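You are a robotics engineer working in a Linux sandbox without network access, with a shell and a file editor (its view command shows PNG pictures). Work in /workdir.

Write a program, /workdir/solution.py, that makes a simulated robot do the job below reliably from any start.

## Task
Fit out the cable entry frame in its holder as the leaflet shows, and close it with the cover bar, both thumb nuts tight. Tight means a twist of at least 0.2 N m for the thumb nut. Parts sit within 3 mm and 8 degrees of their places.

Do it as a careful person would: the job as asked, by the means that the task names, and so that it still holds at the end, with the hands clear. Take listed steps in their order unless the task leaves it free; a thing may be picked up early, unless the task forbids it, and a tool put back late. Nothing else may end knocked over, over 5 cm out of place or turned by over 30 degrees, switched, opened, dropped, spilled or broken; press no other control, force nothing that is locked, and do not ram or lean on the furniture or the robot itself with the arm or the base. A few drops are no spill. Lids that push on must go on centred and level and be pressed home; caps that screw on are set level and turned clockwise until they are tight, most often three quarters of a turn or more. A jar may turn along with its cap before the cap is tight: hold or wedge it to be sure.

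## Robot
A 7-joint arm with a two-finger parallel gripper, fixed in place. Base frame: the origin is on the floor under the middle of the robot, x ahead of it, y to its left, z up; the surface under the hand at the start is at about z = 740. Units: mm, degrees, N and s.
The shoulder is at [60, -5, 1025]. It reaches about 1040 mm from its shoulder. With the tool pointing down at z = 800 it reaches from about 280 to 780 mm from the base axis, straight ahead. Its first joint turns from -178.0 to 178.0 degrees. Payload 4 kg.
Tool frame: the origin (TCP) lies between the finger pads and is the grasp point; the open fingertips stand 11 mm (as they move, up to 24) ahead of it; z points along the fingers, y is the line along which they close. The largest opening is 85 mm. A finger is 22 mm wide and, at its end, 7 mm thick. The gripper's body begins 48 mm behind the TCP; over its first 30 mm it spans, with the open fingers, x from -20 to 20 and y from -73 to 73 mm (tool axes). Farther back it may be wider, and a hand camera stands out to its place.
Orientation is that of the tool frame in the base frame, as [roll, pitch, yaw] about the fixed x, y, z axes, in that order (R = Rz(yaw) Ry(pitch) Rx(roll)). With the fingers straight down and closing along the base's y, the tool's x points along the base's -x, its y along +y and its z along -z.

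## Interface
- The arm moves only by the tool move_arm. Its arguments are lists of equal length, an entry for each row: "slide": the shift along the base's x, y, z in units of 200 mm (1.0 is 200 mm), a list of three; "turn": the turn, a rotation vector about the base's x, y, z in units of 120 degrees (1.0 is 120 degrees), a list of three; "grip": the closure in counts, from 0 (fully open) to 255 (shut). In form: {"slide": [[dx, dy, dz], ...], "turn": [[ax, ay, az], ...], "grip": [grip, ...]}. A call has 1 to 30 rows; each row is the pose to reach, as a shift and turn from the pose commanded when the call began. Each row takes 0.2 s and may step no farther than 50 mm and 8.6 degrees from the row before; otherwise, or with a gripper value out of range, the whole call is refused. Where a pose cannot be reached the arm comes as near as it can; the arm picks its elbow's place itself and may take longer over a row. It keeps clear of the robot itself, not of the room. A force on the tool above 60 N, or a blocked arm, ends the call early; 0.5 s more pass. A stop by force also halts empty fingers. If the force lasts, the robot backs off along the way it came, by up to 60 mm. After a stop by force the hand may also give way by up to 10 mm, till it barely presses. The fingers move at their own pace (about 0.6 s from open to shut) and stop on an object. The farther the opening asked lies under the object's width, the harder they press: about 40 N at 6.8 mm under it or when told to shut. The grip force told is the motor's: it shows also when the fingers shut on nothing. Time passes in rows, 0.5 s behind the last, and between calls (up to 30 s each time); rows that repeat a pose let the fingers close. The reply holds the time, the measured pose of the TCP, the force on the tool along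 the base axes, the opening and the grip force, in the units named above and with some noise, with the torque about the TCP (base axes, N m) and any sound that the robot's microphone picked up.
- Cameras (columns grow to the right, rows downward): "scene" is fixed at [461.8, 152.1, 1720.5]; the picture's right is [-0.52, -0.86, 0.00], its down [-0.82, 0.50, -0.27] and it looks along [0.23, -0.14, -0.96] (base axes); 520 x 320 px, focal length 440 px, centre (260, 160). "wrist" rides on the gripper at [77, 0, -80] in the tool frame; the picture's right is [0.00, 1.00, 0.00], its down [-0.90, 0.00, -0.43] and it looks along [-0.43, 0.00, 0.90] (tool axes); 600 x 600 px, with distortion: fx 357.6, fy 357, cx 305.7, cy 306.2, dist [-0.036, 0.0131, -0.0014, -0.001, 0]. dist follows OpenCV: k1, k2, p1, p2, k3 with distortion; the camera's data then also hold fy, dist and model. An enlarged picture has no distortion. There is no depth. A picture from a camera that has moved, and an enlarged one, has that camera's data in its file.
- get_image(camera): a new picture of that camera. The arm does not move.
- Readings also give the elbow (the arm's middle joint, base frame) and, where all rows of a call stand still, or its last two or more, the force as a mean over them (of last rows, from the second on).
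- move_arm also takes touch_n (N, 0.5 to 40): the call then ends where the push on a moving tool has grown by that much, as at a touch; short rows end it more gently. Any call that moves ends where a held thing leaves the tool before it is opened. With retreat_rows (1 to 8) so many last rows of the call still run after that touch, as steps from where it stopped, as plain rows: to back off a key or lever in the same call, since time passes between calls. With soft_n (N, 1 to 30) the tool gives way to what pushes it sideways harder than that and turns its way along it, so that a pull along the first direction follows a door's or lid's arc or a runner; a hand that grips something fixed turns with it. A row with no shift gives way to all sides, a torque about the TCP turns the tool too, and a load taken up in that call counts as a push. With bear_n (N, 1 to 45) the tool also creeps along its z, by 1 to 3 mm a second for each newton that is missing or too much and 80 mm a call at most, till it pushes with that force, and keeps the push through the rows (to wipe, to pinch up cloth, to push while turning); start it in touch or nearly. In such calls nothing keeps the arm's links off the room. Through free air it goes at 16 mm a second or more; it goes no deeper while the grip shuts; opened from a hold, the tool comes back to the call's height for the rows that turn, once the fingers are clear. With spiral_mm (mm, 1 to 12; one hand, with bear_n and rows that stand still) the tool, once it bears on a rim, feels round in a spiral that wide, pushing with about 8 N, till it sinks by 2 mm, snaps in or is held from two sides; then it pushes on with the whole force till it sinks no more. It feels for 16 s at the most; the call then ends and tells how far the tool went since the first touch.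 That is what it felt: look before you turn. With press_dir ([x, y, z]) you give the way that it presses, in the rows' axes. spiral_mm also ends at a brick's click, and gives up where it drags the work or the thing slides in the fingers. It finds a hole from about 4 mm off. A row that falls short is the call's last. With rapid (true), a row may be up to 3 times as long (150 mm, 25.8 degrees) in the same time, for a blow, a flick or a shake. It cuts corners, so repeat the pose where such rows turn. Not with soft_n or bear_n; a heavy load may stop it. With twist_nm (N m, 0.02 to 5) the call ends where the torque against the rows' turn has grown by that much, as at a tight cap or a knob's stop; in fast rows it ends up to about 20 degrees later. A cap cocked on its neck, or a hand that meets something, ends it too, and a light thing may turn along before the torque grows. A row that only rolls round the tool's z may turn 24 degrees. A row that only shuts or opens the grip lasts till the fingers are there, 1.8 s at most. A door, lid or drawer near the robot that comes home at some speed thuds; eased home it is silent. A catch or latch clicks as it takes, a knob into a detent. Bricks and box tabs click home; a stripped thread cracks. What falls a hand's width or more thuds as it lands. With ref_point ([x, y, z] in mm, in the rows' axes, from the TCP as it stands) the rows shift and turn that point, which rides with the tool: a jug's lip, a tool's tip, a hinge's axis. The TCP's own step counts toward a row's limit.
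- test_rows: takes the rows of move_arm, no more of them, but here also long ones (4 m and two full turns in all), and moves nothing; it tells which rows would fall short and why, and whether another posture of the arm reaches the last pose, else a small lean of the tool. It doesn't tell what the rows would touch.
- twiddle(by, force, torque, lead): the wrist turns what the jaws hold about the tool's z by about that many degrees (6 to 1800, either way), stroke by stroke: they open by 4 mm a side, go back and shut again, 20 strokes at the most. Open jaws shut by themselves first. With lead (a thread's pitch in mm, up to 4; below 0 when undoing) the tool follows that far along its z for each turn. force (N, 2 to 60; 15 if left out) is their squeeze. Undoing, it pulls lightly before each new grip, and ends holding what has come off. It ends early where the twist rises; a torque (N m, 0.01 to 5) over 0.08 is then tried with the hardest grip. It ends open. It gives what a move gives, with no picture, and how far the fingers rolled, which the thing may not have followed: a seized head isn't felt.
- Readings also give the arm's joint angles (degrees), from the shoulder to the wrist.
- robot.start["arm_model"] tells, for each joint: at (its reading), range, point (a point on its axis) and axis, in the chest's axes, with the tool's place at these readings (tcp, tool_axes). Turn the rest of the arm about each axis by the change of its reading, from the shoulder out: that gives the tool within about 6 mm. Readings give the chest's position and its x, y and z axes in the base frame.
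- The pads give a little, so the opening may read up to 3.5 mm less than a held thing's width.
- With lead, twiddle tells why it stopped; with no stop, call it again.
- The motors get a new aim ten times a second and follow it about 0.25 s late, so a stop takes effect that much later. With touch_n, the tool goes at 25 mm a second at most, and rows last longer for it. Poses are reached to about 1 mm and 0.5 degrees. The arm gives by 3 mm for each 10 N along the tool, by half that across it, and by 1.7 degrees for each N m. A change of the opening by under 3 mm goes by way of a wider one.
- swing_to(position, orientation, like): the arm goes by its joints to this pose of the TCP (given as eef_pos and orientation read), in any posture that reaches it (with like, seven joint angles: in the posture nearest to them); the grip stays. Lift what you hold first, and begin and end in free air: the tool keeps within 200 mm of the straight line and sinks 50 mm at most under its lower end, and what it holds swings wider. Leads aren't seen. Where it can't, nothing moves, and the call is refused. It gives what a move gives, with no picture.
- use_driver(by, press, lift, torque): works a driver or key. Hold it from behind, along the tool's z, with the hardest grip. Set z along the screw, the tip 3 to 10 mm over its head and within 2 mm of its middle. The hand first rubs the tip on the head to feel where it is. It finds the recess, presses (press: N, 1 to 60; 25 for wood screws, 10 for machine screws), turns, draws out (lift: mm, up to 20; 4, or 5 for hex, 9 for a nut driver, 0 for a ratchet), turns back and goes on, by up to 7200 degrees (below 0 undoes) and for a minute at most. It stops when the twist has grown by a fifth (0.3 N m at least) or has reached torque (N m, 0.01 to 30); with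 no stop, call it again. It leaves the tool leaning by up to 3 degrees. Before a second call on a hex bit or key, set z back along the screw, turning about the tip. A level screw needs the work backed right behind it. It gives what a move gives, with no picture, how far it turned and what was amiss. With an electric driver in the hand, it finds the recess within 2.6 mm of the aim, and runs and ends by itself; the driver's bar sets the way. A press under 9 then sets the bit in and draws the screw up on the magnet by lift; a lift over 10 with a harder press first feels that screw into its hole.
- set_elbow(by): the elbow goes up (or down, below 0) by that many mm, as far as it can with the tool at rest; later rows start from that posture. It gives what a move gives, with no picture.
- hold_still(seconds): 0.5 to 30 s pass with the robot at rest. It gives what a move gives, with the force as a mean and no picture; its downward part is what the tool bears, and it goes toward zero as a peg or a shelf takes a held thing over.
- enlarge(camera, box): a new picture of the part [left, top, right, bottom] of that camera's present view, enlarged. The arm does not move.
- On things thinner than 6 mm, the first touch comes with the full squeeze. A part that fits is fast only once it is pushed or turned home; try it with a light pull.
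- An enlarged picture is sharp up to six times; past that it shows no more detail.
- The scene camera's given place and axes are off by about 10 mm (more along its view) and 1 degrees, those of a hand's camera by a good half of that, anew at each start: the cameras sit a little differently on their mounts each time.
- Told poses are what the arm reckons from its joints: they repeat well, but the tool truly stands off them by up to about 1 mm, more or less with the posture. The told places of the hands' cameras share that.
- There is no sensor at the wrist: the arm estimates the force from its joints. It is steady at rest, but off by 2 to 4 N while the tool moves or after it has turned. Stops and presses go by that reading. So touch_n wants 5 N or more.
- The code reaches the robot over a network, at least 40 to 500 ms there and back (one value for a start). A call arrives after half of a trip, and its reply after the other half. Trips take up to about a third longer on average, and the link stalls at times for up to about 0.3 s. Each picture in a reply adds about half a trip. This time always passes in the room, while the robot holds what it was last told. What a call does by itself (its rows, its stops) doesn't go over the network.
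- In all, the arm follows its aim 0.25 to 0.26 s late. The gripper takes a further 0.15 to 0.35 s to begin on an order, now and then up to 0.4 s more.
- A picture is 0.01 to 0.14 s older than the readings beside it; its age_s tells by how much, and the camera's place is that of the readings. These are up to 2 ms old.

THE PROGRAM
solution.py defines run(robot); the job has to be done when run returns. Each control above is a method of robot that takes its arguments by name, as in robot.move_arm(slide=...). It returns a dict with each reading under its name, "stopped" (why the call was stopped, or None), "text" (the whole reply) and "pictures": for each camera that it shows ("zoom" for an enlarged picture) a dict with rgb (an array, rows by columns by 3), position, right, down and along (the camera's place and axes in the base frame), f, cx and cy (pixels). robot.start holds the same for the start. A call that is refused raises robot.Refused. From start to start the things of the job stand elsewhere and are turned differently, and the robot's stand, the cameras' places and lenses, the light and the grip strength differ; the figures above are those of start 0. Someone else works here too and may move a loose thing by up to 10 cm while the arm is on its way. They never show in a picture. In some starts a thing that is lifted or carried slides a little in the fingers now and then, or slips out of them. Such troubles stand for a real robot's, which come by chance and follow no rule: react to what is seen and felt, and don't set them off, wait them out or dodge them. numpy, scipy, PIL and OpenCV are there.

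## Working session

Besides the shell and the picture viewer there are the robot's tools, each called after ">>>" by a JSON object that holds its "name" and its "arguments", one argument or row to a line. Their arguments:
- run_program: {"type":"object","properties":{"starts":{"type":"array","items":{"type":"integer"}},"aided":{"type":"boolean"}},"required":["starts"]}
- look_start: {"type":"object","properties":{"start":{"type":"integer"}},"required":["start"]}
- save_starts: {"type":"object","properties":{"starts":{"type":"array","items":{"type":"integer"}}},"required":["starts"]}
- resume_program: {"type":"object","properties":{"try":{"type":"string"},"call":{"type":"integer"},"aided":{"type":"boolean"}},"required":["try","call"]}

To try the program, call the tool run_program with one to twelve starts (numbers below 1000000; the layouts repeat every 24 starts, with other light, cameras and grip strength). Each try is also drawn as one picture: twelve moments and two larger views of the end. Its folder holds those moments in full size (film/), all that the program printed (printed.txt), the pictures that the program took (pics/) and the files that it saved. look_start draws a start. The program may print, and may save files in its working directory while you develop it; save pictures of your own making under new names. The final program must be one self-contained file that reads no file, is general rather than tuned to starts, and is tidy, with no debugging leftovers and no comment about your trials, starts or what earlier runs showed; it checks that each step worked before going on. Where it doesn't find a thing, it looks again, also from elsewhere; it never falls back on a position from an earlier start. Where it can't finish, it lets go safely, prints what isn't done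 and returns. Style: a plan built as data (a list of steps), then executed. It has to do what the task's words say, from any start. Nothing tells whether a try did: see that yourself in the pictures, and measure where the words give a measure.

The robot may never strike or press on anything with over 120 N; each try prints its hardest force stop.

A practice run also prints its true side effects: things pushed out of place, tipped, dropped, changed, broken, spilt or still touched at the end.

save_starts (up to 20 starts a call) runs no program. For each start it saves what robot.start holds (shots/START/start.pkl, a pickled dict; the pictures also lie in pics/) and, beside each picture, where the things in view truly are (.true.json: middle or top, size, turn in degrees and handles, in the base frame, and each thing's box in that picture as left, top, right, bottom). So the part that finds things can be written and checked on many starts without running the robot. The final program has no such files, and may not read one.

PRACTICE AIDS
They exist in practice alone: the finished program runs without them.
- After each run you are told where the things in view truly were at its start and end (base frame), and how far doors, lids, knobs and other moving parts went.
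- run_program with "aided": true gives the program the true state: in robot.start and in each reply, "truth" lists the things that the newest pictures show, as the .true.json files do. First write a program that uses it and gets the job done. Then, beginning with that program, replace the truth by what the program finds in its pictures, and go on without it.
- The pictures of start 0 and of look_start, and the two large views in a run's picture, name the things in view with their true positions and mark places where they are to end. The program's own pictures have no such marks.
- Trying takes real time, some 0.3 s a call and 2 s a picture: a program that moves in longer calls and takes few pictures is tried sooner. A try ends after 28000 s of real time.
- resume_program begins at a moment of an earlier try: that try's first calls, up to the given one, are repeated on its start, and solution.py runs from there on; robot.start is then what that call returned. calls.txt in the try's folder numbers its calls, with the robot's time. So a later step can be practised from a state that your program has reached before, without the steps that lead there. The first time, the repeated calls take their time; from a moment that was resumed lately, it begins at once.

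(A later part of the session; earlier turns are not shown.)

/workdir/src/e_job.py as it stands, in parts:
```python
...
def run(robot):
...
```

>>> {"name": "run_program", "arguments": {
  "starts": [1008,1009,1010,1011,1012,1013,1014,1015,1016,1017,1018,1019],
  "aided": false
}}

```text
start 1008: the program ran to its end; ended at 845 s after 263 calls; force stops 0; side effects: none; picture: runs/027_start1008/film.png
truly, at the start (base frame, mm): large grey grommet middle [526.0, 192.0, 761.0], turned -128.0 degrees; large blue grommet middle [507.0, -55.0, 761.0], turned -56.0 degrees; small green grommet middle [671.0, 231.0, 750.0], turned -65.0 degrees; small red grommet middle [590.0, -186.0, 750.0], turned -72.0 degrees; cover bar middle [761.0, 258.0, 761.0], turned -61.0 degrees; thumb nut middle [754.0, -101.0, 755.0], turned -106.0 degrees; thumb nut middle [739.0, -155.0, 755.0], turned -106.0 degrees; entry frame middle [690.0, 50.0, 790.0], turned -90.0 degrees
truly, at the end (base frame, mm): large grey grommet middle [690.0, 88.0, 785.0], turned -90.0 degrees; large blue grommet middle [690.0, 19.0, 785.0], turned -90.0 degrees; small green grommet middle [690.0, 54.0, 774.0], turned -90.0 degrees; small red grommet middle [690.0, 54.0, 795.0], turned -90.0 degrees; cover bar middle [690.0, 50.0, 811.0], turned -90.0 degrees; thumb nut middle [690.0, 116.0, 824.0], turned -130.0 degrees; thumb nut middle [690.0, -16.0, 824.0], turned -131.0 degrees; entry frame middle [690.0, 50.0, 790.0], turned -90.0 degrees; nut board middle [746.0, -128.0, 748.0], turned -106.0 degrees
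The frame is fitted out and closed, and both thumb nuts are tight.

start 1009: the program ran to its end; ended at 923 s after 281 calls; force stops 0; side effects: none; picture: runs/027_start1009/film.png
truly, at the start (base frame, mm): large grey grommet middle [542.0, 95.0, 761.0], turned -118.0 degrees; large blue grommet middle [554.0, -4.0, 761.0], turned -61.0 degrees; small green grommet middle [698.0, 198.0, 750.0], turned -85.0 degrees; small red grommet middle [592.0, -212.0, 750.0], turned -77.0 degrees; cover bar middle [835.0, 280.0, 761.0], turned -60.0 degrees; thumb nut middle [749.0, -135.0, 755.0], turned -97.0 degrees; thumb nut middle [742.0, -191.0, 755.0], turned -97.0 degrees; entry frame middle [690.0, 50.0, 790.0], turned -90.0 degrees
truly, at the end (base frame, mm): large grey grommet middle [690.0, 88.0, 785.0], turned -90.0 degrees; large blue grommet middle [690.0, 18.0, 785.0], turned -90.0 degrees; small green grommet middle [690.0, 53.0, 774.0], turned -90.0 degrees; small red grommet middle [690.0, 53.0, 795.0], turned -90.0 degrees; cover bar middle [690.0, 49.0, 811.0], turned -90.0 degrees; thumb nut middle [690.0, -16.0, 824.0], turned -127.0 degrees; thumb nut middle [690.0, 116.0, 824.0], turned -125.0 degrees; entry frame middle [690.0, 50.0, 790.0], turned -90.0 degrees
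fit the cover bar: the cover bar needs another grasp
The frame is fitted out and closed, and both thumb nuts are tight.

start 1010: the program ran to its end; ended at 866 s after 245 calls; force stops 0; side effects: none; picture: runs/027_start1010/film.png
truly, at the start (base frame, mm): large grey grommet middle [527.0, 126.0, 761.0], turned -80.0 degrees; large blue grommet middle [641.0, -116.0, 761.0], turned -121.0 degrees; small green grommet middle [729.0, 187.0, 750.0], turned -123.0 degrees; small red grommet middle [507.0, -154.0, 750.0], turned -97.0 degrees; cover bar middle [726.0, 304.0, 761.0], turned -58.0 degrees; thumb nut middle [780.0, -150.0, 755.0], turned -120.0 degrees; thumb nut middle [752.0, -198.0, 755.0], turned -120.0 degrees; entry frame middle [690.0, 50.0, 790.0], turned -90.0 degrees; nut board middle [766.0, -174.0, 748.0], turned -120.0 degrees
truly, at the end (base frame, mm): large grey grommet middle [690.0, 89.0, 785.0], turned -90.0 degrees; large blue grommet middle [690.0, 19.0, 785.0], turned -90.0 degrees; small green grommet middle [690.0, 54.0, 774.0], turned -90.0 degrees; small red grommet middle [690.0, 53.0, 795.0], turned -90.0 degrees; cover bar middle [690.0, 49.0, 811.0], turned -90.0 degrees; thumb nut middle [690.0, 116.0, 824.0], turned 178.0 degrees; thumb nut middle [690.0, -16.0, 824.0], turned -151.0 degrees; entry frame middle [690.0, 50.0, 790.0], turned -90.0 degrees
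The frame is fitted out and closed, and both thumb nuts are tight.

start 1011: the program ran to its end; ended at 872 s after 258 calls; force stops 0; side effects: none; picture: runs/027_start1011/film.png
truly, at the start (base frame, mm): large grey grommet middle [595.0, 123.0, 761.0], turned -100.0 degrees; large blue grommet middle [555.0, -16.0, 761.0], turned -95.0 degrees; small green grommet middle [558.0, 302.0, 750.0], turned -103.0 degrees; small red grommet middle [616.0, -195.0, 750.0], turned -89.0 degrees; cover bar middle [782.0, 281.0, 761.0], turned -74.0 degrees; thumb nut middle [699.0, -152.0, 755.0], turned -66.0 degrees; thumb nut middle [722.0, -203.0, 755.0], turned -66.0 degrees; entry frame middle [690.0, 50.0, 790.0], turned -90.0 degrees; nut board middle [711.0, -178.0, 748.0], turned -66.0 degrees
truly, at the end (base frame, mm): large grey grommet middle [690.0, 89.0, 785.0], turned -90.0 degrees; large blue grommet middle [690.0, 19.0, 785.0], turned -90.0 degrees; small green grommet middle [690.0, 54.0, 774.0], turned -90.0 degrees; small red grommet middle [690.0, 54.0, 795.0], turned -90.0 degrees; cover bar middle [690.0, 49.0, 811.0], turned -90.0 degrees; thumb nut middle [690.0, 116.0, 824.0], turned -86.0 degrees; thumb nut middle [690.0, -16.0, 824.0], turned -89.0 degrees; entry frame middle [690.0, 50.0, 790.0], turned -90.0 degrees
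The frame is fitted out and closed, and both thumb nuts are tight.

start 1012: the program ran to its end; ended at 930 s after 262 calls; force stops 0; side effects: none; picture: runs/027_start1012/film.png
truly, at the start (base frame, mm): large grey grommet middle [644.0, 222.0, 761.0], turned -126.0 degrees; large blue grommet middle [657.0, -139.0, 761.0], turned -104.0 degrees; small green grommet middle [604.0, 308.0, 750.0], turned -58.0 degrees; small red grommet middle [611.0, -130.0, 750.0], turned -63.0 degrees; cover bar middle [769.0, 279.0, 761.0], turned -102.0 degrees; thumb nut middle [762.0, -160.0, 755.0], turned -121.0 degrees; thumb nut middle [733.0, -208.0, 755.0], turned -121.0 degrees; bar rest middle [769.0, 279.0, 748.0], turned -102.0 degrees; entry frame middle [690.0, 50.0, 790.0], turned -90.0 degrees
truly, at the end (base frame, mm): large grey grommet middle [690.0, 89.0, 785.0], turned -90.0 degrees; large blue grommet middle [690.0, 19.0, 785.0], turned -90.0 degrees; small green grommet middle [690.0, 54.0, 774.0], turned -90.0 degrees; small red grommet middle [690.0, 54.0, 795.0], turned -90.0 degrees; cover bar middle [690.0, 49.0, 811.0], turned -90.0 degrees; thumb nut middle [690.0, -16.0, 824.0], turned -147.0 degrees; thumb nut middle [690.0, 116.0, 824.0], turned -148.0 degrees; entry frame middle [690.0, 50.0, 790.0], turned -90.0 degrees
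The frame is fitted out and closed, and both thumb nuts are tight.

start 1013: the program ran to its end; ended at 882 s after 240 calls; force stops 0; side effects: none; picture: runs/027_start1013/film.png
truly, at the start (base frame, mm): large grey grommet middle [590.0, 188.0, 761.0], turned -85.0 degrees; large blue grommet middle [563.0, 15.0, 761.0], turned -111.0 degrees; small green grommet middle [659.0, 247.0, 750.0], turned -96.0 degrees; small red grommet middle [556.0, -192.0, 750.0], turned -91.0 degrees; cover bar middle [748.0, 278.0, 761.0], turned -116.0 degrees; thumb nut middle [743.0, -131.0, 755.0], turned -116.0 degrees; thumb nut middle [718.0, -181.0, 755.0], turned -116.0 degrees; bar rest middle [748.0, 278.0, 748.0], turned -116.0 degrees; entry frame middle [690.0, 50.0, 790.0], turned -90.0 degrees
truly, at the end (base frame, mm): large grey grommet middle [690.0, 88.0, 785.0], turned -90.0 degrees; large blue grommet middle [690.0, 19.0, 785.0], turned -90.0 degrees; small green grommet middle [690.0, 54.0, 774.0], turned -90.0 degrees; small red grommet middle [690.0, 54.0, 795.0], turned -90.0 degrees; cover bar middle [690.0, 50.0, 811.0], turned -91.0 degrees; thumb nut middle [690.0, -16.0, 824.0], turned -147.0 degrees; thumb nut middle [690.0, 116.0, 824.0], turned -145.0 degrees; entry frame middle [690.0, 50.0, 790.0], turned -90.0 degrees
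The frame is fitted out and closed, and both thumb nuts are tight.

start 1014: the program ran to its end; ended at 909 s after 271 calls; force stops 0; side effects: none; picture: runs/027_start1014/film.png
truly, at the start (base frame, mm): large grey grommet middle [600.0, 184.0, 761.0], turned -98.0 degrees; large blue grommet middle [599.0, -112.0, 761.0], turned -108.0 degrees; small green grommet middle [601.0, 336.0, 750.0], turned -116.0 degrees; small red grommet middle [551.0, -125.0, 750.0], turned -73.0 degrees; cover bar middle [803.0, 180.0, 761.0], turned -121.0 degrees; thumb nut middle [733.0, -158.0, 755.0], turned -80.0 degrees; thumb nut middle [743.0, -213.0, 755.0], turned -80.0 degrees; entry frame middle [690.0, 50.0, 790.0], turned -90.0 degrees; bar rest middle [803.0, 180.0, 748.0], turned -121.0 degrees; nut board middle [738.0, -185.0, 748.0], turned -80.0 degrees
truly, at the end (base frame, mm): large grey grommet middle [690.0, 88.0, 785.0], turned -90.0 degrees; large blue grommet middle [690.0, 19.0, 785.0], turned -90.0 degrees; small green grommet middle [690.0, 54.0, 774.0], turned 90.0 degrees; small red grommet middle [690.0, 54.0, 795.0], turned -90.0 degrees; cover bar middle [690.0, 50.0, 811.0], turned -90.0 degrees; thumb nut middle [690.0, -16.0, 824.0], turned -102.0 degrees; thumb nut middle [690.0, 116.0, 824.0], turned -100.0 degrees; entry frame middle [690.0, 50.0, 790.0], turned -90.0 degrees
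fit the green grommet: the small green grommet is not in the fingers
The frame is fitted out and closed, and both thumb nuts are tight.

start 1015: the program ran to its end; ended at 1364 s after 553 calls; force stops 0; side effects: entry nut on the floor; picture: runs/027_start1015/film.png
truly, at the start (base frame, mm): large grey grommet middle [535.0, 134.0, 761.0], turned -127.0 degrees; large blue grommet middle [541.0, -90.0, 761.0], turned -101.0 degrees; small green grommet middle [627.0, 343.0, 750.0], turned -97.0 degrees; small red grommet middle [617.0, -145.0, 750.0], turned -121.0 degrees; cover bar middle [730.0, 243.0, 761.0], turned -101.0 degrees; thumb nut middle [753.0, -100.0, 755.0], turned -79.0 degrees; thumb nut middle [763.0, -155.0, 755.0], turned -79.0 degrees; bar rest middle [730.0, 243.0, 748.0], turned -101.0 degrees; entry frame middle [690.0, 50.0, 790.0], turned -90.0 degrees
truly, at the end (base frame, mm): large grey grommet middle [690.0, 89.0, 785.0], turned -90.0 degrees; large blue grommet middle [690.0, 20.0, 785.0], turned -90.0 degrees; small green grommet middle [690.0, 55.0, 774.0], turned -90.0 degrees; small red grommet middle [690.0, 55.0, 795.0], turned -90.0 degrees; cover bar middle [690.0, 50.0, 811.0], turned -91.0 degrees; thumb nut middle [690.0, 116.0, 824.0], turned -102.0 degrees; entry frame middle [690.0, 50.0, 790.0], turned -90.0 degrees; bar rest middle [730.0, 243.0, 748.0], turned -101.0 degrees; nut board middle [758.0, -127.0, 748.0], turned -79.0 degrees
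fit the grey grommet: the large grey grommet is not in the fingers
put on the first thumb nut: the thumb nut is not in the fingers
put on the first thumb nut: the thumb nut needs another grasp
put on the second thumb nut: the thumb nut is not to be seen
put on the second thumb nut: the thumb nut is not to be seen
put on the second thumb nut: the thumb nut is not to be seen
put on the second thumb nut: the thumb nut is not where it was seen, or the hand can't get there
put on the second thumb nut: the thumb nut is not to be seen
put on the second thumb nut: the thumb nut is not where it was seen, or the hand can't get there
put on the second thumb nut: the thumb nut is not where it was seen, or the hand can't get there
put on the second thumb nut: the thumb nut is not to be seen
put on the second thumb nut: the thumb nut is not where it was seen, or the hand can't get there
put on the second thumb nut: the thumb nut is not to be seen
put on the second thumb nut: the thumb nut is not to be seen
put on the second thumb nut: the thumb nut is not to be seen
Not done: put on the second thumb nut; tighten the second thumb nut

start 1016: the program ran to its end; ended at 883 s after 275 calls; force stops 0; side effects: none; picture: runs/027_start1016/film.png
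truly, at the start (base frame, mm): large grey grommet middle [574.0, 120.0, 761.0], turned -85.0 degrees; large blue grommet middle [766.0, -30.0, 761.0], turned -114.0 degrees; small green grommet middle [563.0, 284.0, 750.0], turned -124.0 degrees; small red grommet middle [520.0, -74.0, 750.0], turned -106.0 degrees; cover bar middle [750.0, 290.0, 761.0], turned -95.0 degrees; thumb nut middle [709.0, -154.0, 755.0], turned -58.0 degrees; thumb nut middle [738.0, -202.0, 755.0], turned -58.0 degrees
truly, at the end (base frame, mm): large grey grommet middle [690.0, 89.0, 785.0], turned -90.0 degrees; large blue grommet middle [690.0, 19.0, 785.0], turned -90.0 degrees; small green grommet middle [690.0, 54.0, 774.0], turned -90.0 degrees; small red grommet middle [690.0, 54.0, 795.0], turned -90.0 degrees; cover bar middle [690.0, 50.0, 811.0], turned -90.0 degrees; thumb nut middle [690.0, 116.0, 824.0], turned -85.0 degrees; thumb nut middle [690.0, -16.0, 824.0], turned -80.0 degrees; entry frame middle [690.0, 50.0, 790.0], turned -90.0 degrees
The frame is fitted out and closed, and both thumb nuts are tight.

start 1017: the program ran to its end; ended at 956 s after 260 calls; force stops 0; side effects: none; picture: runs/027_start1017/film.png
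truly, at the start (base frame, mm): large grey grommet middle [612.0, 134.0, 761.0], turned -124.0 degrees; large blue grommet middle [587.0, -59.0, 761.0], turned -94.0 degrees; small green grommet middle [623.0, 306.0, 750.0], turned -118.0 degrees; small red grommet middle [583.0, -155.0, 750.0], turned -102.0 degrees; cover bar middle [731.0, 237.0, 761.0], turned -71.0 degrees; thumb nut middle [756.0, -115.0, 755.0], turned -96.0 degrees; thumb nut middle [751.0, -171.0, 755.0], turned -96.0 degrees
truly, at the end (base frame, mm): large grey grommet middle [690.0, 89.0, 785.0], turned -90.0 degrees; large blue grommet middle [690.0, 18.0, 785.0], turned -90.0 degrees; small green grommet middle [690.0, 54.0, 774.0], turned -91.0 degrees; small red grommet middle [690.0, 53.0, 795.0], turned -90.0 degrees; cover bar middle [690.0, 49.0, 811.0], turned -91.0 degrees; thumb nut middle [690.0, -16.0, 824.0], turned -118.0 degrees; thumb nut middle [690.0, 116.0, 824.0], turned -117.0 degrees; entry frame middle [690.0, 50.0, 790.0], turned -90.0 degrees; bar rest middle [731.0, 237.0, 748.0], turned -71.0 degrees
The frame is fitted out and closed, and both thumb nuts are tight.

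start 1018: the program ran to its end; ended at 901 s after 235 calls; force stops 0; side effects: none; picture: runs/027_start1018/film.png
truly, at the start (base frame, mm): large grey grommet middle [611.0, 95.0, 761.0], turned -76.0 degrees; large blue grommet middle [509.0, -47.0, 761.0], turned -74.0 degrees; small green grommet middle [535.0, 226.0, 750.0], turned -78.0 degrees; small red grommet middle [671.0, -138.0, 750.0], turned -122.0 degrees; cover bar middle [697.0, 243.0, 761.0], turned -91.0 degrees; thumb nut middle [754.0, -155.0, 755.0], turned -60.0 degrees; thumb nut middle [783.0, -204.0, 755.0], turned -60.0 degrees
truly, at the end (base frame, mm): large grey grommet middle [690.0, 89.0, 785.0], turned -90.0 degrees; large blue grommet middle [690.0, 18.0, 785.0], turned -90.0 degrees; small green grommet middle [690.0, 54.0, 774.0], turned -90.0 degrees; cover bar middle [690.0, 50.0, 811.0], turned -90.0 degrees; thumb nut middle [690.0, 116.0, 824.0], turned -101.0 degrees; thumb nut middle [690.0, -16.0, 824.0], turned -11.0 degrees; entry frame middle [690.0, 50.0, 790.0], turned -90.0 degrees; bar rest middle [697.0, 243.0, 748.0], turned -91.0 degrees
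The frame is fitted out and closed, and both thumb nuts are tight.

start 1019: the program ran to its end; ended at 898 s after 255 calls; force stops 0; side effects: none; picture: runs/027_start1019/film.png
truly, at the start (base frame, mm): large grey grommet middle [559.0, 162.0, 761.0], turned -124.0 degrees; large blue grommet middle [580.0, -32.0, 761.0], turned -127.0 degrees; small green grommet middle [622.0, 274.0, 750.0], turned -107.0 degrees; small red grommet middle [553.0, -206.0, 750.0], turned -71.0 degrees; cover bar middle [764.0, 194.0, 761.0], turned -73.0 degrees; thumb nut middle [789.0, -8.0, 755.0], turned -88.0 degrees; thumb nut middle [791.0, -64.0, 755.0], turned -88.0 degrees; entry frame middle [690.0, 50.0, 790.0], turned -90.0 degrees; bar rest middle [764.0, 194.0, 748.0], turned -73.0 degrees
truly, at the end (base frame, mm): large grey grommet middle [690.0, 89.0, 785.0], turned -90.0 degrees; large blue grommet middle [690.0, 19.0, 785.0], turned -90.0 degrees; small green grommet middle [690.0, 54.0, 774.0], turned 90.0 degrees; small red grommet middle [690.0, 54.0, 795.0], turned -90.0 degrees; cover bar middle [690.0, 50.0, 811.0], turned -90.0 degrees; thumb nut middle [690.0, 116.0, 824.0], turned -147.0 degrees; thumb nut middle [690.0, -16.0, 824.0], turned -141.0 degrees; entry frame middle [690.0, 50.0, 790.0], turned -90.0 degrees; nut board middle [790.0, -36.0, 748.0], turned -88.0 degrees; bar rest middle [764.0, 194.0, 748.0], turned -73.0 degrees
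fit the green grommet: the small green grommet is not in the fingers
The frame is fitted out and closed, and both thumb nuts are tight.
```

View /workdir/runs/027_start1015/film.png

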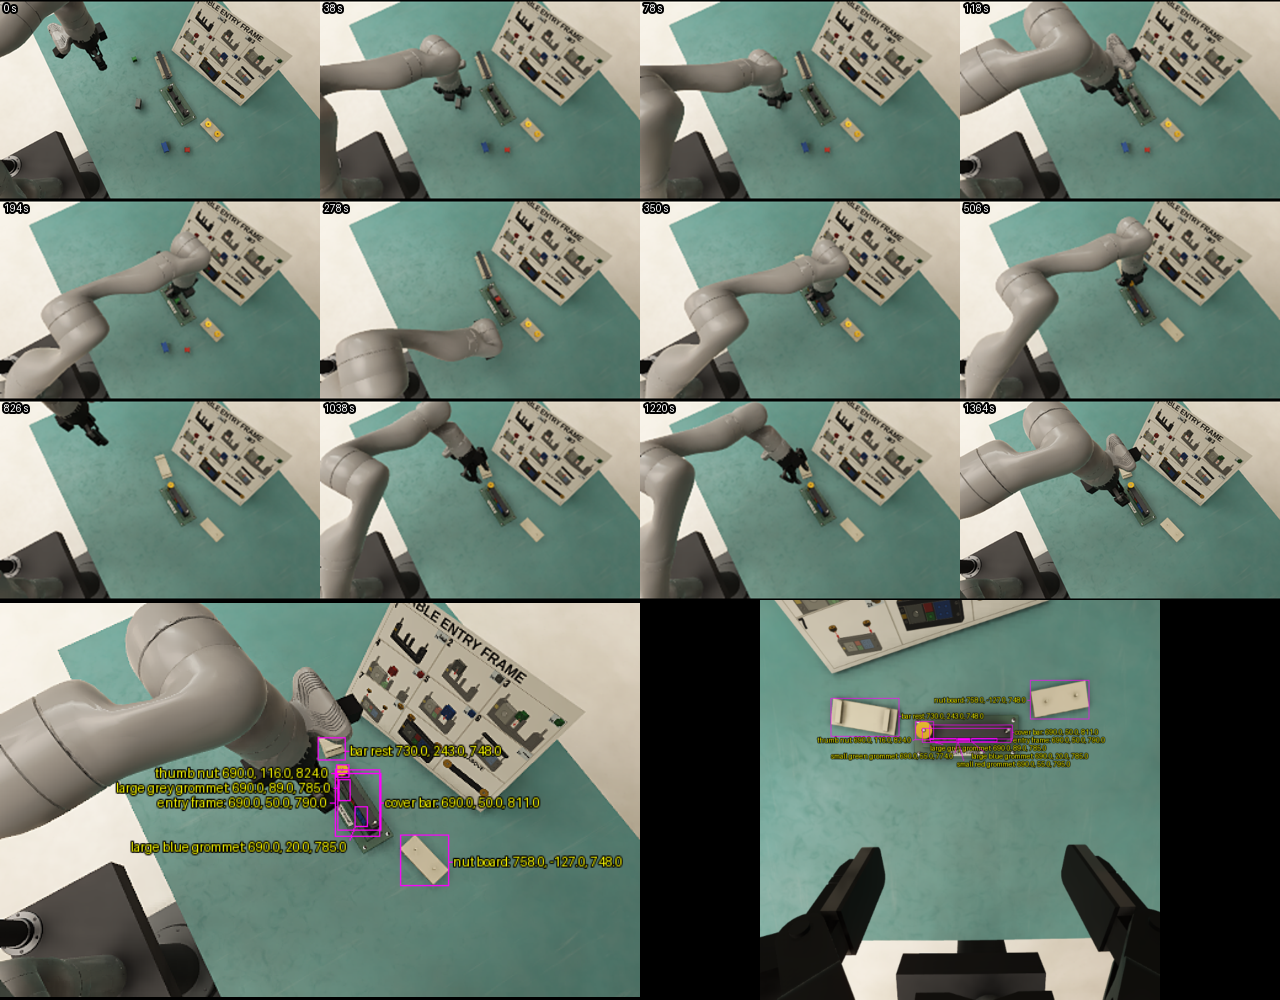

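View /workdir/runs/027_start1018/film.png

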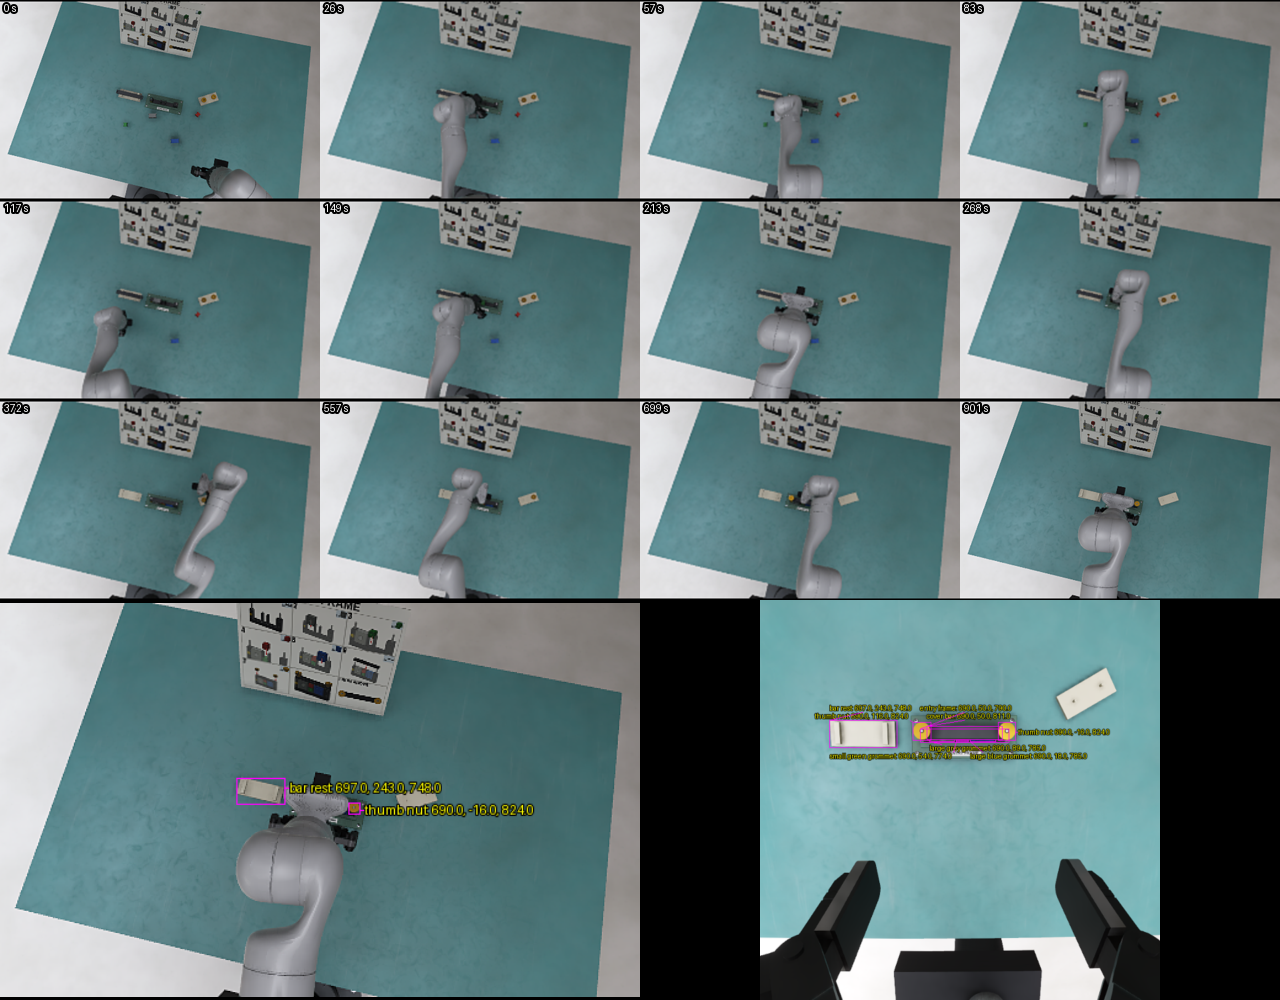

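```bash
cd /workdir && cat dy.py && ls runs/027_start1018 && tail -n 45 runs/027_start1018/calls.txt | cut -c1-260; cat src/z_dev.py; cat dev/drops.py
```

```text
import sys,glob,re,os,ast
for d in sorted(glob.glob(f'/workdir/runs/{sys.argv[1]}_start*'),key=lambda s:int(s.split('start')[1])):
    o=[];y0={}
    for l in open(d+'/log.txt'):
        if l.startswith('STEP'): side=1 if 'first' in l else -1
        if 'height_over brass' in l and '[([' in l:
            for c,y,t in ast.literal_eval(l[l.find('[(['):]):
                if c[2]>815 and (c[1]-50)*side>0:
                    if side not in y0: y0[side]=y; o.append('| z%d'%c[2])
                    elif c[2]<826: o.append(str(int((y0[side]-y+180)%360-180)))
    print(d.split('start')[1],' '.join(o))
calls.txt
film
film.png
pics
printed.txt
solution.py
191 640.2 s enlarge
192 648.9 s move_arm
193 650.8 s move_arm
194 651.1 s enlarge
195 658.2 s move_arm
196 662.8 s move_arm
197 664.5 s move_arm
198 666.3 s move_arm
199 668.2 s move_arm
200 668.5 s enlarge
201 673.0 s move_arm
202 673.2 s enlarge
203 676.7 s move_arm
204 676.9 s enlarge
205 678.1 s enlarge
206 679.7 s move_arm
207 682.2 s move_arm
208 682.4 s enlarge
209 684.7 s move_arm
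210 686.5 s move_arm
211 689.6 s move_arm
212 689.9 s enlarge
213 691.8 s move_arm
214 692.0 s enlarge
215 695.5 s move_arm
216 699.2 s move_arm
217 762.7 s twiddle
218 768.5 s move_arm
219 769.9 s set_elbow
220 834.0 s twiddle
221 839.7 s move_arm
222 871.1 s twiddle
223 875.9 s move_arm
224 877.4 s move_arm
225 880.0 s move_arm
226 881.5 s move_arm
227 883.1 s move_arm
228 884.0 s move_arm
229 885.6 s move_arm
230 888.7 s move_arm
231 890.5 s move_arm
232 891.8 s move_arm
233 894.8 s move_arm
234 895.0 s enlarge
235 901.1 s move_arm


# ================= practice hooks
import pickle as _pk, time as _tm
np.set_printoptions(precision=1, suppress=True, linewidth=200)
_S = dict(n=0, truth={}, log=None, k=0, calls=0, cache={})
def _log(*a):
    if _S['log'] is None: _S['log'] = open('log.txt', 'w')
    print(*a, file=_S['log'], flush=True)
def _truth(name):
    return [(t['centre'], t['yaw'], t['tilt']) for t in _S['truth'].get(name, [])]
class _Robot:
    def __init__(s, r): s.r = r; s.start = r.start; s.Refused = r.Refused; s.start = r.start if 'wrist' in r.start['pictures'] else dict(r.hold_still(seconds=.5), pictures=r.get_image(camera='wrist')['pictures'])
    def __getattr__(s, n):
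        f = getattr(s.r, n)
        def g(**k):
            _S['calls'] += 1
            r = f(**k)
            if r.get('truth') and n == 'enlarge':
                _S['truth'] = {}
                for t in r['truth']: _S['truth'].setdefault(t['name'], []).append(t)
            if n == 'enlarge': _S['n'] += 1
            if 'eef_pos' in r:
                _S['gf'] = max(_S.get('gf', 0), r['gripper_force'])
                ex = [l[:75] for l in r['text'].split('\n') if l.split(':')[0] not in ('time','eef_pos','orientation','ft_force','torque','grip_width','gripper_force','joint angles','elbow','chest position','chest axes','mean force',"joints allow a turn about the tool's z of")]
                ax = Rotation.from_euler('xyz', r['orientation'], degrees=True).as_matrix()
                _log('  #%d' % _S['calls'], n[:4], k.get('touch_n', ''), 't', r['time'], r['eef_pos'], angles(ax), 'F', np.array(r.get('mean force', r['ft_force'])), 'Tz', r['torque'][2], 'w', r['grip_width'], 'j3/7', int(r['joint angles'][2]), int(r['joint angles'][6]), *ex)
            return r
        return g
def _draw(fit, shape, bl, tag):
    p = fit.picture; size = 400
    im = cv2.resize(np.uint8(p.rgb[..., ::-1]), (size, size), interpolation=cv2.INTER_AREA)
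    P, _, _ = p.outline(shape, fit.where, bl)
    for u in p.project(apply(fit.where, P))[::2]: cv2.circle(im, tuple(int(v) for v in np.rint(((u + .5) * size / 600 - .5) * 8)), 5, (255, 0, 255), -1, cv2.LINE_AA, 3)
    _S['k'] += 1
    cv2.imwrite('f%03d_%s.jpg' % (_S['k'], tag), im)
    return _S['k']
_look = Hand.look
def _look2(s, *a):
    p = _look(s, *a); p.n = _S['n']; _S['pic'] = p
    with open('shots.pkl', 'ab') as f: _pk.dump(dict(n=p.n, call=_S['calls'], f=p.f, cx=p.centre[0], cy=p.centre[1], tool=p.tool, mount=s.mount, w=s.opening, truth=_S['truth'], args=a, state=_state(_S['job'])), f)
    return p
Hand.look = _look2
def _state(j):
    idx = lambda pl: [st.place for st in PLAN].index(pl)
    return dict(frame=j.frame, white=j.white, table_z=j.table_z, held=j.held, width=j.width, table=j.survey and j.survey.table_colour, fitted={idx(k): v[1] for k, v in j.fitted.items()}, step=_S.get('step'))
def _show(s, part, fit, bl, v, who):
    k = _draw(fit, part.shape, bl, who[:7] + '_' + part.colour); w = fit.where
    _log('FIT f%03d p%d' % (k, fit.picture.n), who, part.colour, 'sup %.2f lik %.2f' % (fit.support, v), w[:3, 3], 'yaw %.1f tilt %.1f' % (wrapped(bearing(w[:3, 0]), -90, 180), angle(w[:3, 2], Z)), _truth(part.name))
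_lik = Search.likeness
def _lik2(s, fit):
    import sys
    v = _lik(s, fit); who = sys._getframe(1).f_code.co_name
    if who == 'look_at_seat': _show(s, s.part, fit, s.blockers, v, 'height_over')
    _S['last'] = (fit, v)
    return v
Search.likeness = _lik2
_loc = Search.locate
def _loc2(s, *a):
    t = _tm.process_time(); r = _loc(s, *a); t = _tm.process_time() - t
    _show(s, s.part, _S['last'][0], s.blockers, _S['last'][1], 'inspect' + ('' if r is not None else '-NONE') + ('-wide%d' % t if t > 9 else ''))
    return r
Search.locate = _loc2
_match = match
def match(picture, shape, guesses, shifts, step, blockers, *a, **k):
    f = _match(picture, shape, guesses, shifts, step, blockers, *a, **k)
    if shape is FRAME or not blockers:
        _log('FIT f%03d' % _draw(f, shape, blockers, 'frame'), 'frame' if shape is FRAME else 'pads', 'sup %.2f' % f.support, f.where[:3, 3], round(bearing(f.where[:3, 0]), 1))
    return f
def _wrap(name, show):
    f = getattr(Job, name)
    def g(s, *a, **k):
        r = f(s, *a, **k); _log(name.upper(), show(s, r, *a)); return r
    setattr(Job, name, g)
_wrap('measure_frame', lambda s, r, *a: r and '%s %.2f mount %s white %s' % (s.frame[:3, 3], bearing(s.frame[:3, 0]), s.hand.mount[:3, 3], s.white))
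_wrap('frame_from_here', lambda s, r, *a: '%s %.2f' % ((inv(s.frame) @ r)[:3, 3].round(2).tolist(), bearing((inv(s.frame) @ r)[:3, 0])))
_wrap('look_at_seat', lambda s, r, pl: '%s %s' % (pl.part.colour, r if r is None else np.array([s.height_in_guides(pl, r) or np.nan])))
_wrap('line_up', lambda s, r, pl, n: '%s %s' % (pl.part.colour, n))
_mh = Job.measure_held
def _mh2(s, part):
    _mh(s, part); p = _S['pic']; bl = [p.gripper] + s.assembly(); w = p.tool @ s.held
    fit = refine(p, part.shape, w, bl, [1e-3] * 6, reach=.5); h = facing(part, s.held)
    _log('FIT f%03d p%d' % (_draw(fit, part.shape, bl, 'held_' + part.colour), p.n), 'held', part.colour, 'sup %.2f lik %.2f' % (fit.support, fit.support), w[:3, 3], 'held', h[:3, 3], rotvec(h[:3, :3] @ DOWN), _truth(part.name))
Job.measure_held = _mh2
_wr = Hand.wring
def _wr2(s, *a):
    r = _wr(s, *a); _log('WRING %.2f grip %.0f' % (r, _S.get('gf', 0))); return r
Hand.wring = _wr2
_co = Job.carry_out
def _co2(s, step):
    _S['job'] = s; _S['step'] = PLAN.index(step); _log('STEP', step.name, 'cpu %.0f' % _tm.process_time()); return _co(s, step)
Job.carry_out = _co2
_si = Setback.__init__
def _si2(s, m): _log('SETBACK', m); _si(s, m)
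Setback.__init__ = _si2
_run = run
def run(robot): _run(_Robot(robot))


# practice only: the fingers let the part go at a random row of some carries
_D = dict(left=None, was=False, rng=None, count={})
_ga = _Robot.__getattr__
def _ga2(s, n):
    g = _ga(s, n)
    if n != 'move_arm': return g
    def h(**k):
        if _D['rng'] is None: _D['rng'] = np.random.default_rng(int(s.r.start['pictures']['wrist']['rgb'].sum()) if 'wrist' in s.r.start['pictures'] else 1)
        rng = _D['rng']; holding = _S['job'].holding()
        if holding and not _D['was']:
            st = _S['step']; _D['left'] = int(rng.integers(1, 18)) if rng.random() < RATE.get(st, .5) and not _D['count'].get(st) else None; _D['count'][st] = 1
        _D['was'] = holding
        if holding and _D['left'] is not None and 'touch_n' not in k:
            m = len(k['grip'])
            if _D['left'] < m:
                c = min(m, _D["left"] + 2); w = int(255 * (1 - (_S['job'].width + 12) / 85))
                g(slide=k['slide'][:c], turn=k['turn'][:c], grip=[255] * _D['left'] + [w] * (c - _D['left'])); _D['left'] = None
                r = g(slide=[[0, 0, 0]], turn=[[0, 0, 0]], grip=[255]); _log('DROP', r['eef_pos'])
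                return dict(r, stopped='slip')
            _D['left'] -= m
        return g(**k)
    return h
_Robot.__getattr__ = _ga2
RATE = {1: .6, 2: .6, 3: .6, 4: .6, 5: 1, 6: .8, 8: .8}
```

```bash
cd /workdir && ls runs/027_start1018/pics | tail -5; cat mont.py; python3 mont.py /tmp/m1.png 4 400 $(for s in 1008 1009 1010 1011 1012 1013 1014 1016 1017 1018 1019; do ls runs/027_start$s/pics/*.png | tail -1; done); grep -n "" runs/027_start1015/calls.txt | sed -n 165,235p | cut -d: -f2 | paste -sd'|' | cut -c1-3000; grep -c enlarge runs/027_start1015/calls.txt; ls runs/027_start1015/pics | head -4
```

```text
252_zoom.png
254_zoom.json
254_zoom.png
278_zoom.json
278_zoom.png
import sys,cv2,numpy as np
out=sys.argv[1];n=int(sys.argv[2]);sz=int(sys.argv[3]);fs=sys.argv[4:]
ims=[]
for f in fs:
    im=cv2.imread(f);k=sz/max(im.shape[:2]);im=cv2.resize(im,None,fx=k,fy=k,interpolation=cv2.INTER_AREA if k<1 else cv2.INTER_CUBIC)
    c=np.zeros((sz,sz,3),np.uint8);c[:im.shape[0],:im.shape[1]]=im[:sz,:sz]
    cv2.putText(c,'/'.join(f.replace('pics/','').split('/')[-2:])[:-4],(3,14),0,.45,(0,0,255),1);ims.append(c)
while len(ims)%n: ims.append(ims[0]*0)
cv2.imwrite(out,np.vstack([np.hstack(ims[i:i+n]) for i in range(0,len(ims),n)]))
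165 390.9 s move_arm|166 392.4 s move_arm|167 394.2 s move_arm|168 394.3 s enlarge|169 398.0 s move_arm|170 399.4 s move_arm|171 401.2 s move_arm|172 404.9 s move_arm|173 410.7 s move_arm|174 410.8 s enlarge|175 417.1 s move_arm|176 417.2 s enlarge|177 417.4 s enlarge|178 427.8 s move_arm|179 429.6 s move_arm|180 429.7 s enlarge|181 436.3 s move_arm|182 440.7 s move_arm|183 442.0 s move_arm|184 443.6 s move_arm|185 445.4 s move_arm|186 445.5 s enlarge|187 449.5 s move_arm|188 451.1 s move_arm|189 452.6 s move_arm|190 456.4 s move_arm|191 462.4 s move_arm|192 462.5 s enlarge|193 468.7 s move_arm|194 468.8 s enlarge|195 469.0 s enlarge|196 479.3 s move_arm|197 480.9 s move_arm|198 481.0 s enlarge|199 488.1 s move_arm|200 492.5 s move_arm|201 493.9 s move_arm|202 495.4 s move_arm|203 497.2 s move_arm|204 497.3 s enlarge|205 502.0 s move_arm|206 502.1 s enlarge|207 505.8 s move_arm|208 505.9 s enlarge|209 507.0 s enlarge|210 508.3 s move_arm|211 510.6 s move_arm|212 510.7 s enlarge|213 512.8 s move_arm|214 514.4 s move_arm|215 515.6 s move_arm|216 518.5 s move_arm|217 518.6 s enlarge|218 520.3 s move_arm|219 520.4 s enlarge|220 524.0 s move_arm|221 527.6 s move_arm|222 590.4 s twiddle|223 596.0 s move_arm|224 659.2 s twiddle|225 664.7 s move_arm|226 696.0 s twiddle|227 700.8 s move_arm|228 702.1 s move_arm|229 704.3 s move_arm|230 705.5 s move_arm|231 706.9 s move_arm|232 707.7 s move_arm|233 709.0 s move_arm|234 710.4 s move_arm|235 711.2 s move_arm
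207
000_scene.json
000_scene.png
000_wrist.json
000_wrist.png
```

View /tmp/m1.png

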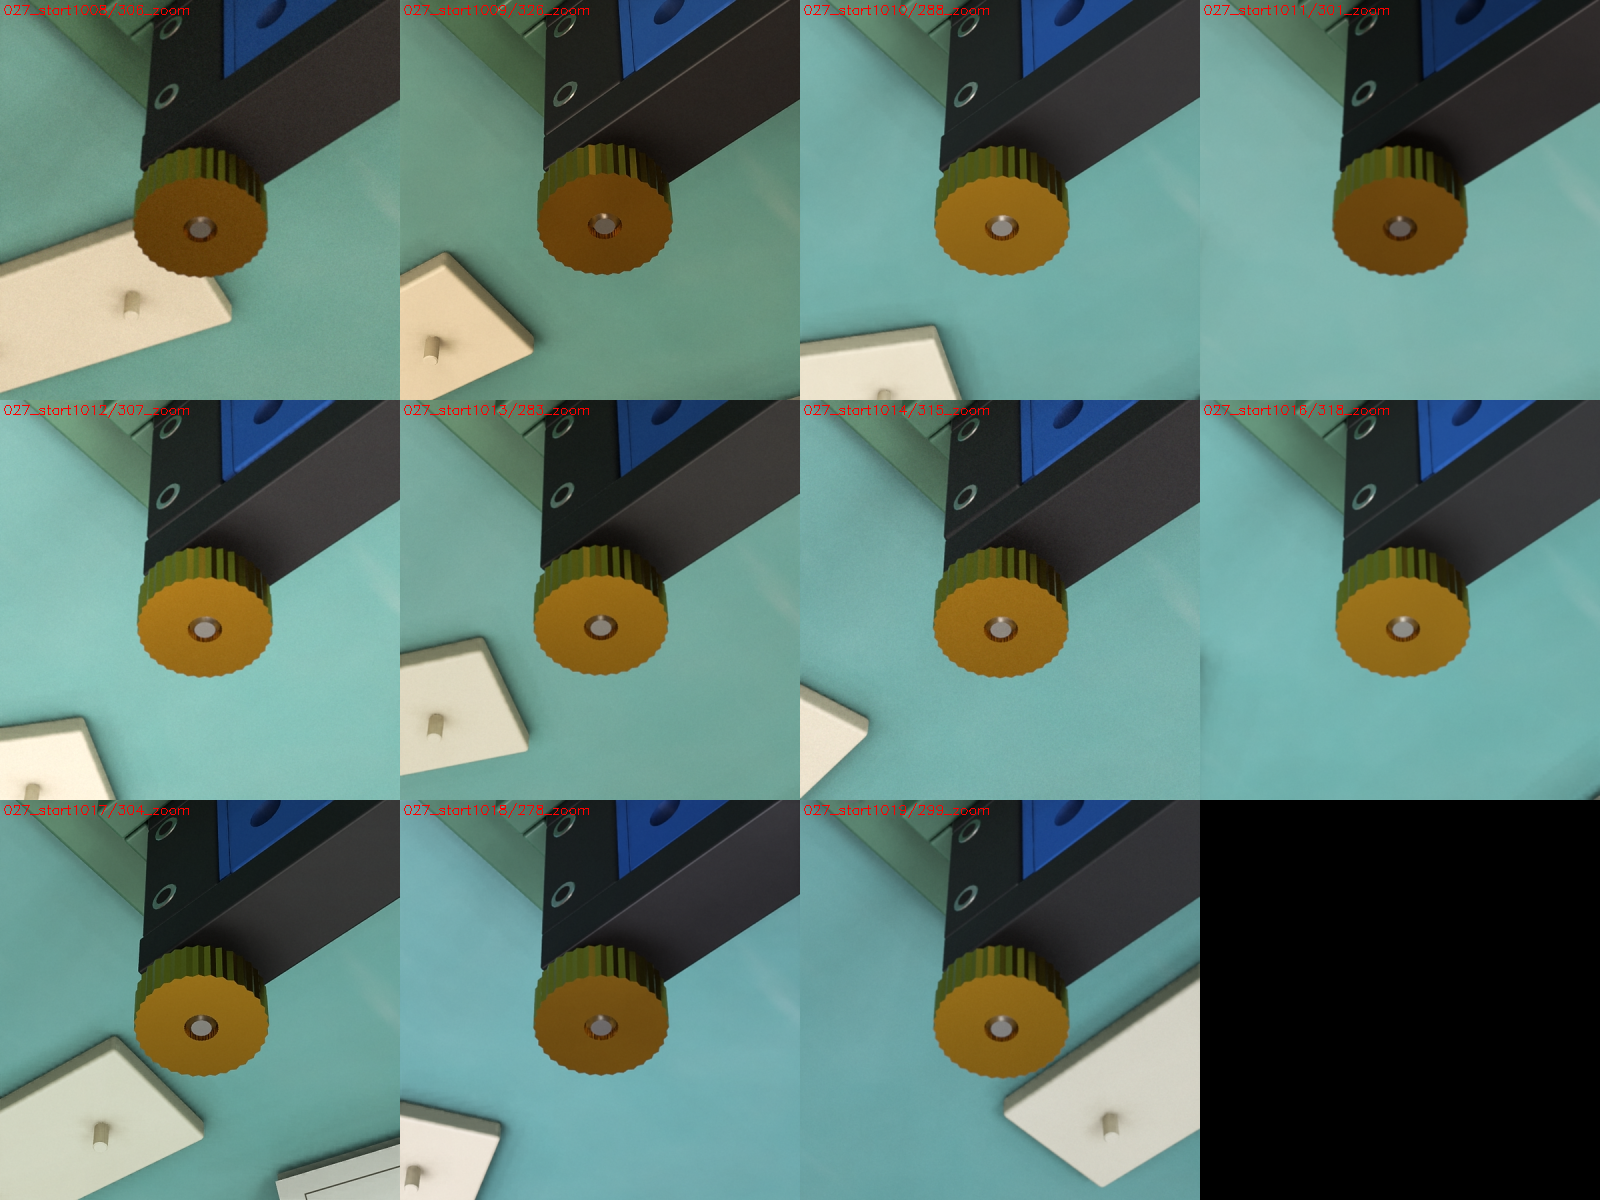

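```bash
cd /workdir && python3 - <<'E'
import glob,subprocess
def pics(d):
    calls=[l.split() for l in open(d+'/calls.txt') if 'enlarge' in l]
    fs=sorted(glob.glob(d+'/pics/*zoom.png'))
    print(len(calls),len(fs))
    return [(int(c[0]),float(c[1]),f) for c,f in zip(calls,fs)]
a=[p for p in pics('runs/027_start1015') if 145<=p[0]<=206]
for p in a: print(p)
b=[p for p in pics('runs/027_start1018') if 335<=p[1]<=372]
for p in b: print(p)
subprocess.run(['python3','mont.py','/tmp/m1.png','5','320']+[p[2] for p in a])
subprocess.run(['python3','mont.py','/tmp/m2.png','4','350']+[p[2] for p in b][-8:])
E
```

```text
207 207
(146, 342.2, 'runs/027_start1015/pics/179_zoom.png')
(148, 347.0, 'runs/027_start1015/pics/181_zoom.png')
(149, 348.9, 'runs/027_start1015/pics/182_zoom.png')
(156, 361.2, 'runs/027_start1015/pics/190_zoom.png')
(158, 367.3, 'runs/027_start1015/pics/192_zoom.png')
(159, 367.6, 'runs/027_start1015/pics/193_zoom.png')
(162, 378.6, 'runs/027_start1015/pics/197_zoom.png')
(168, 394.3, 'runs/027_start1015/pics/203_zoom.png')
(174, 410.8, 'runs/027_start1015/pics/210_zoom.png')
(176, 417.2, 'runs/027_start1015/pics/212_zoom.png')
(177, 417.4, 'runs/027_start1015/pics/213_zoom.png')
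(180, 429.7, 'runs/027_start1015/pics/217_zoom.png')
(186, 445.5, 'runs/027_start1015/pics/223_zoom.png')
(192, 462.5, 'runs/027_start1015/pics/230_zoom.png')
(194, 468.8, 'runs/027_start1015/pics/232_zoom.png')
(195, 469.0, 'runs/027_start1015/pics/233_zoom.png')
(198, 481.0, 'runs/027_start1015/pics/237_zoom.png')
(204, 497.3, 'runs/027_start1015/pics/243_zoom.png')
(206, 502.1, 'runs/027_start1015/pics/245_zoom.png')
68 68
(130, 335.4, 'runs/027_start1018/pics/161_zoom.png')
(132, 340.4, 'runs/027_start1018/pics/163_zoom.png')
(133, 342.4, 'runs/027_start1018/pics/164_zoom.png')
(140, 355.9, 'runs/027_start1018/pics/172_zoom.png')
(142, 362.4, 'runs/027_start1018/pics/174_zoom.png')
(143, 362.9, 'runs/027_start1018/pics/175_zoom.png')
```

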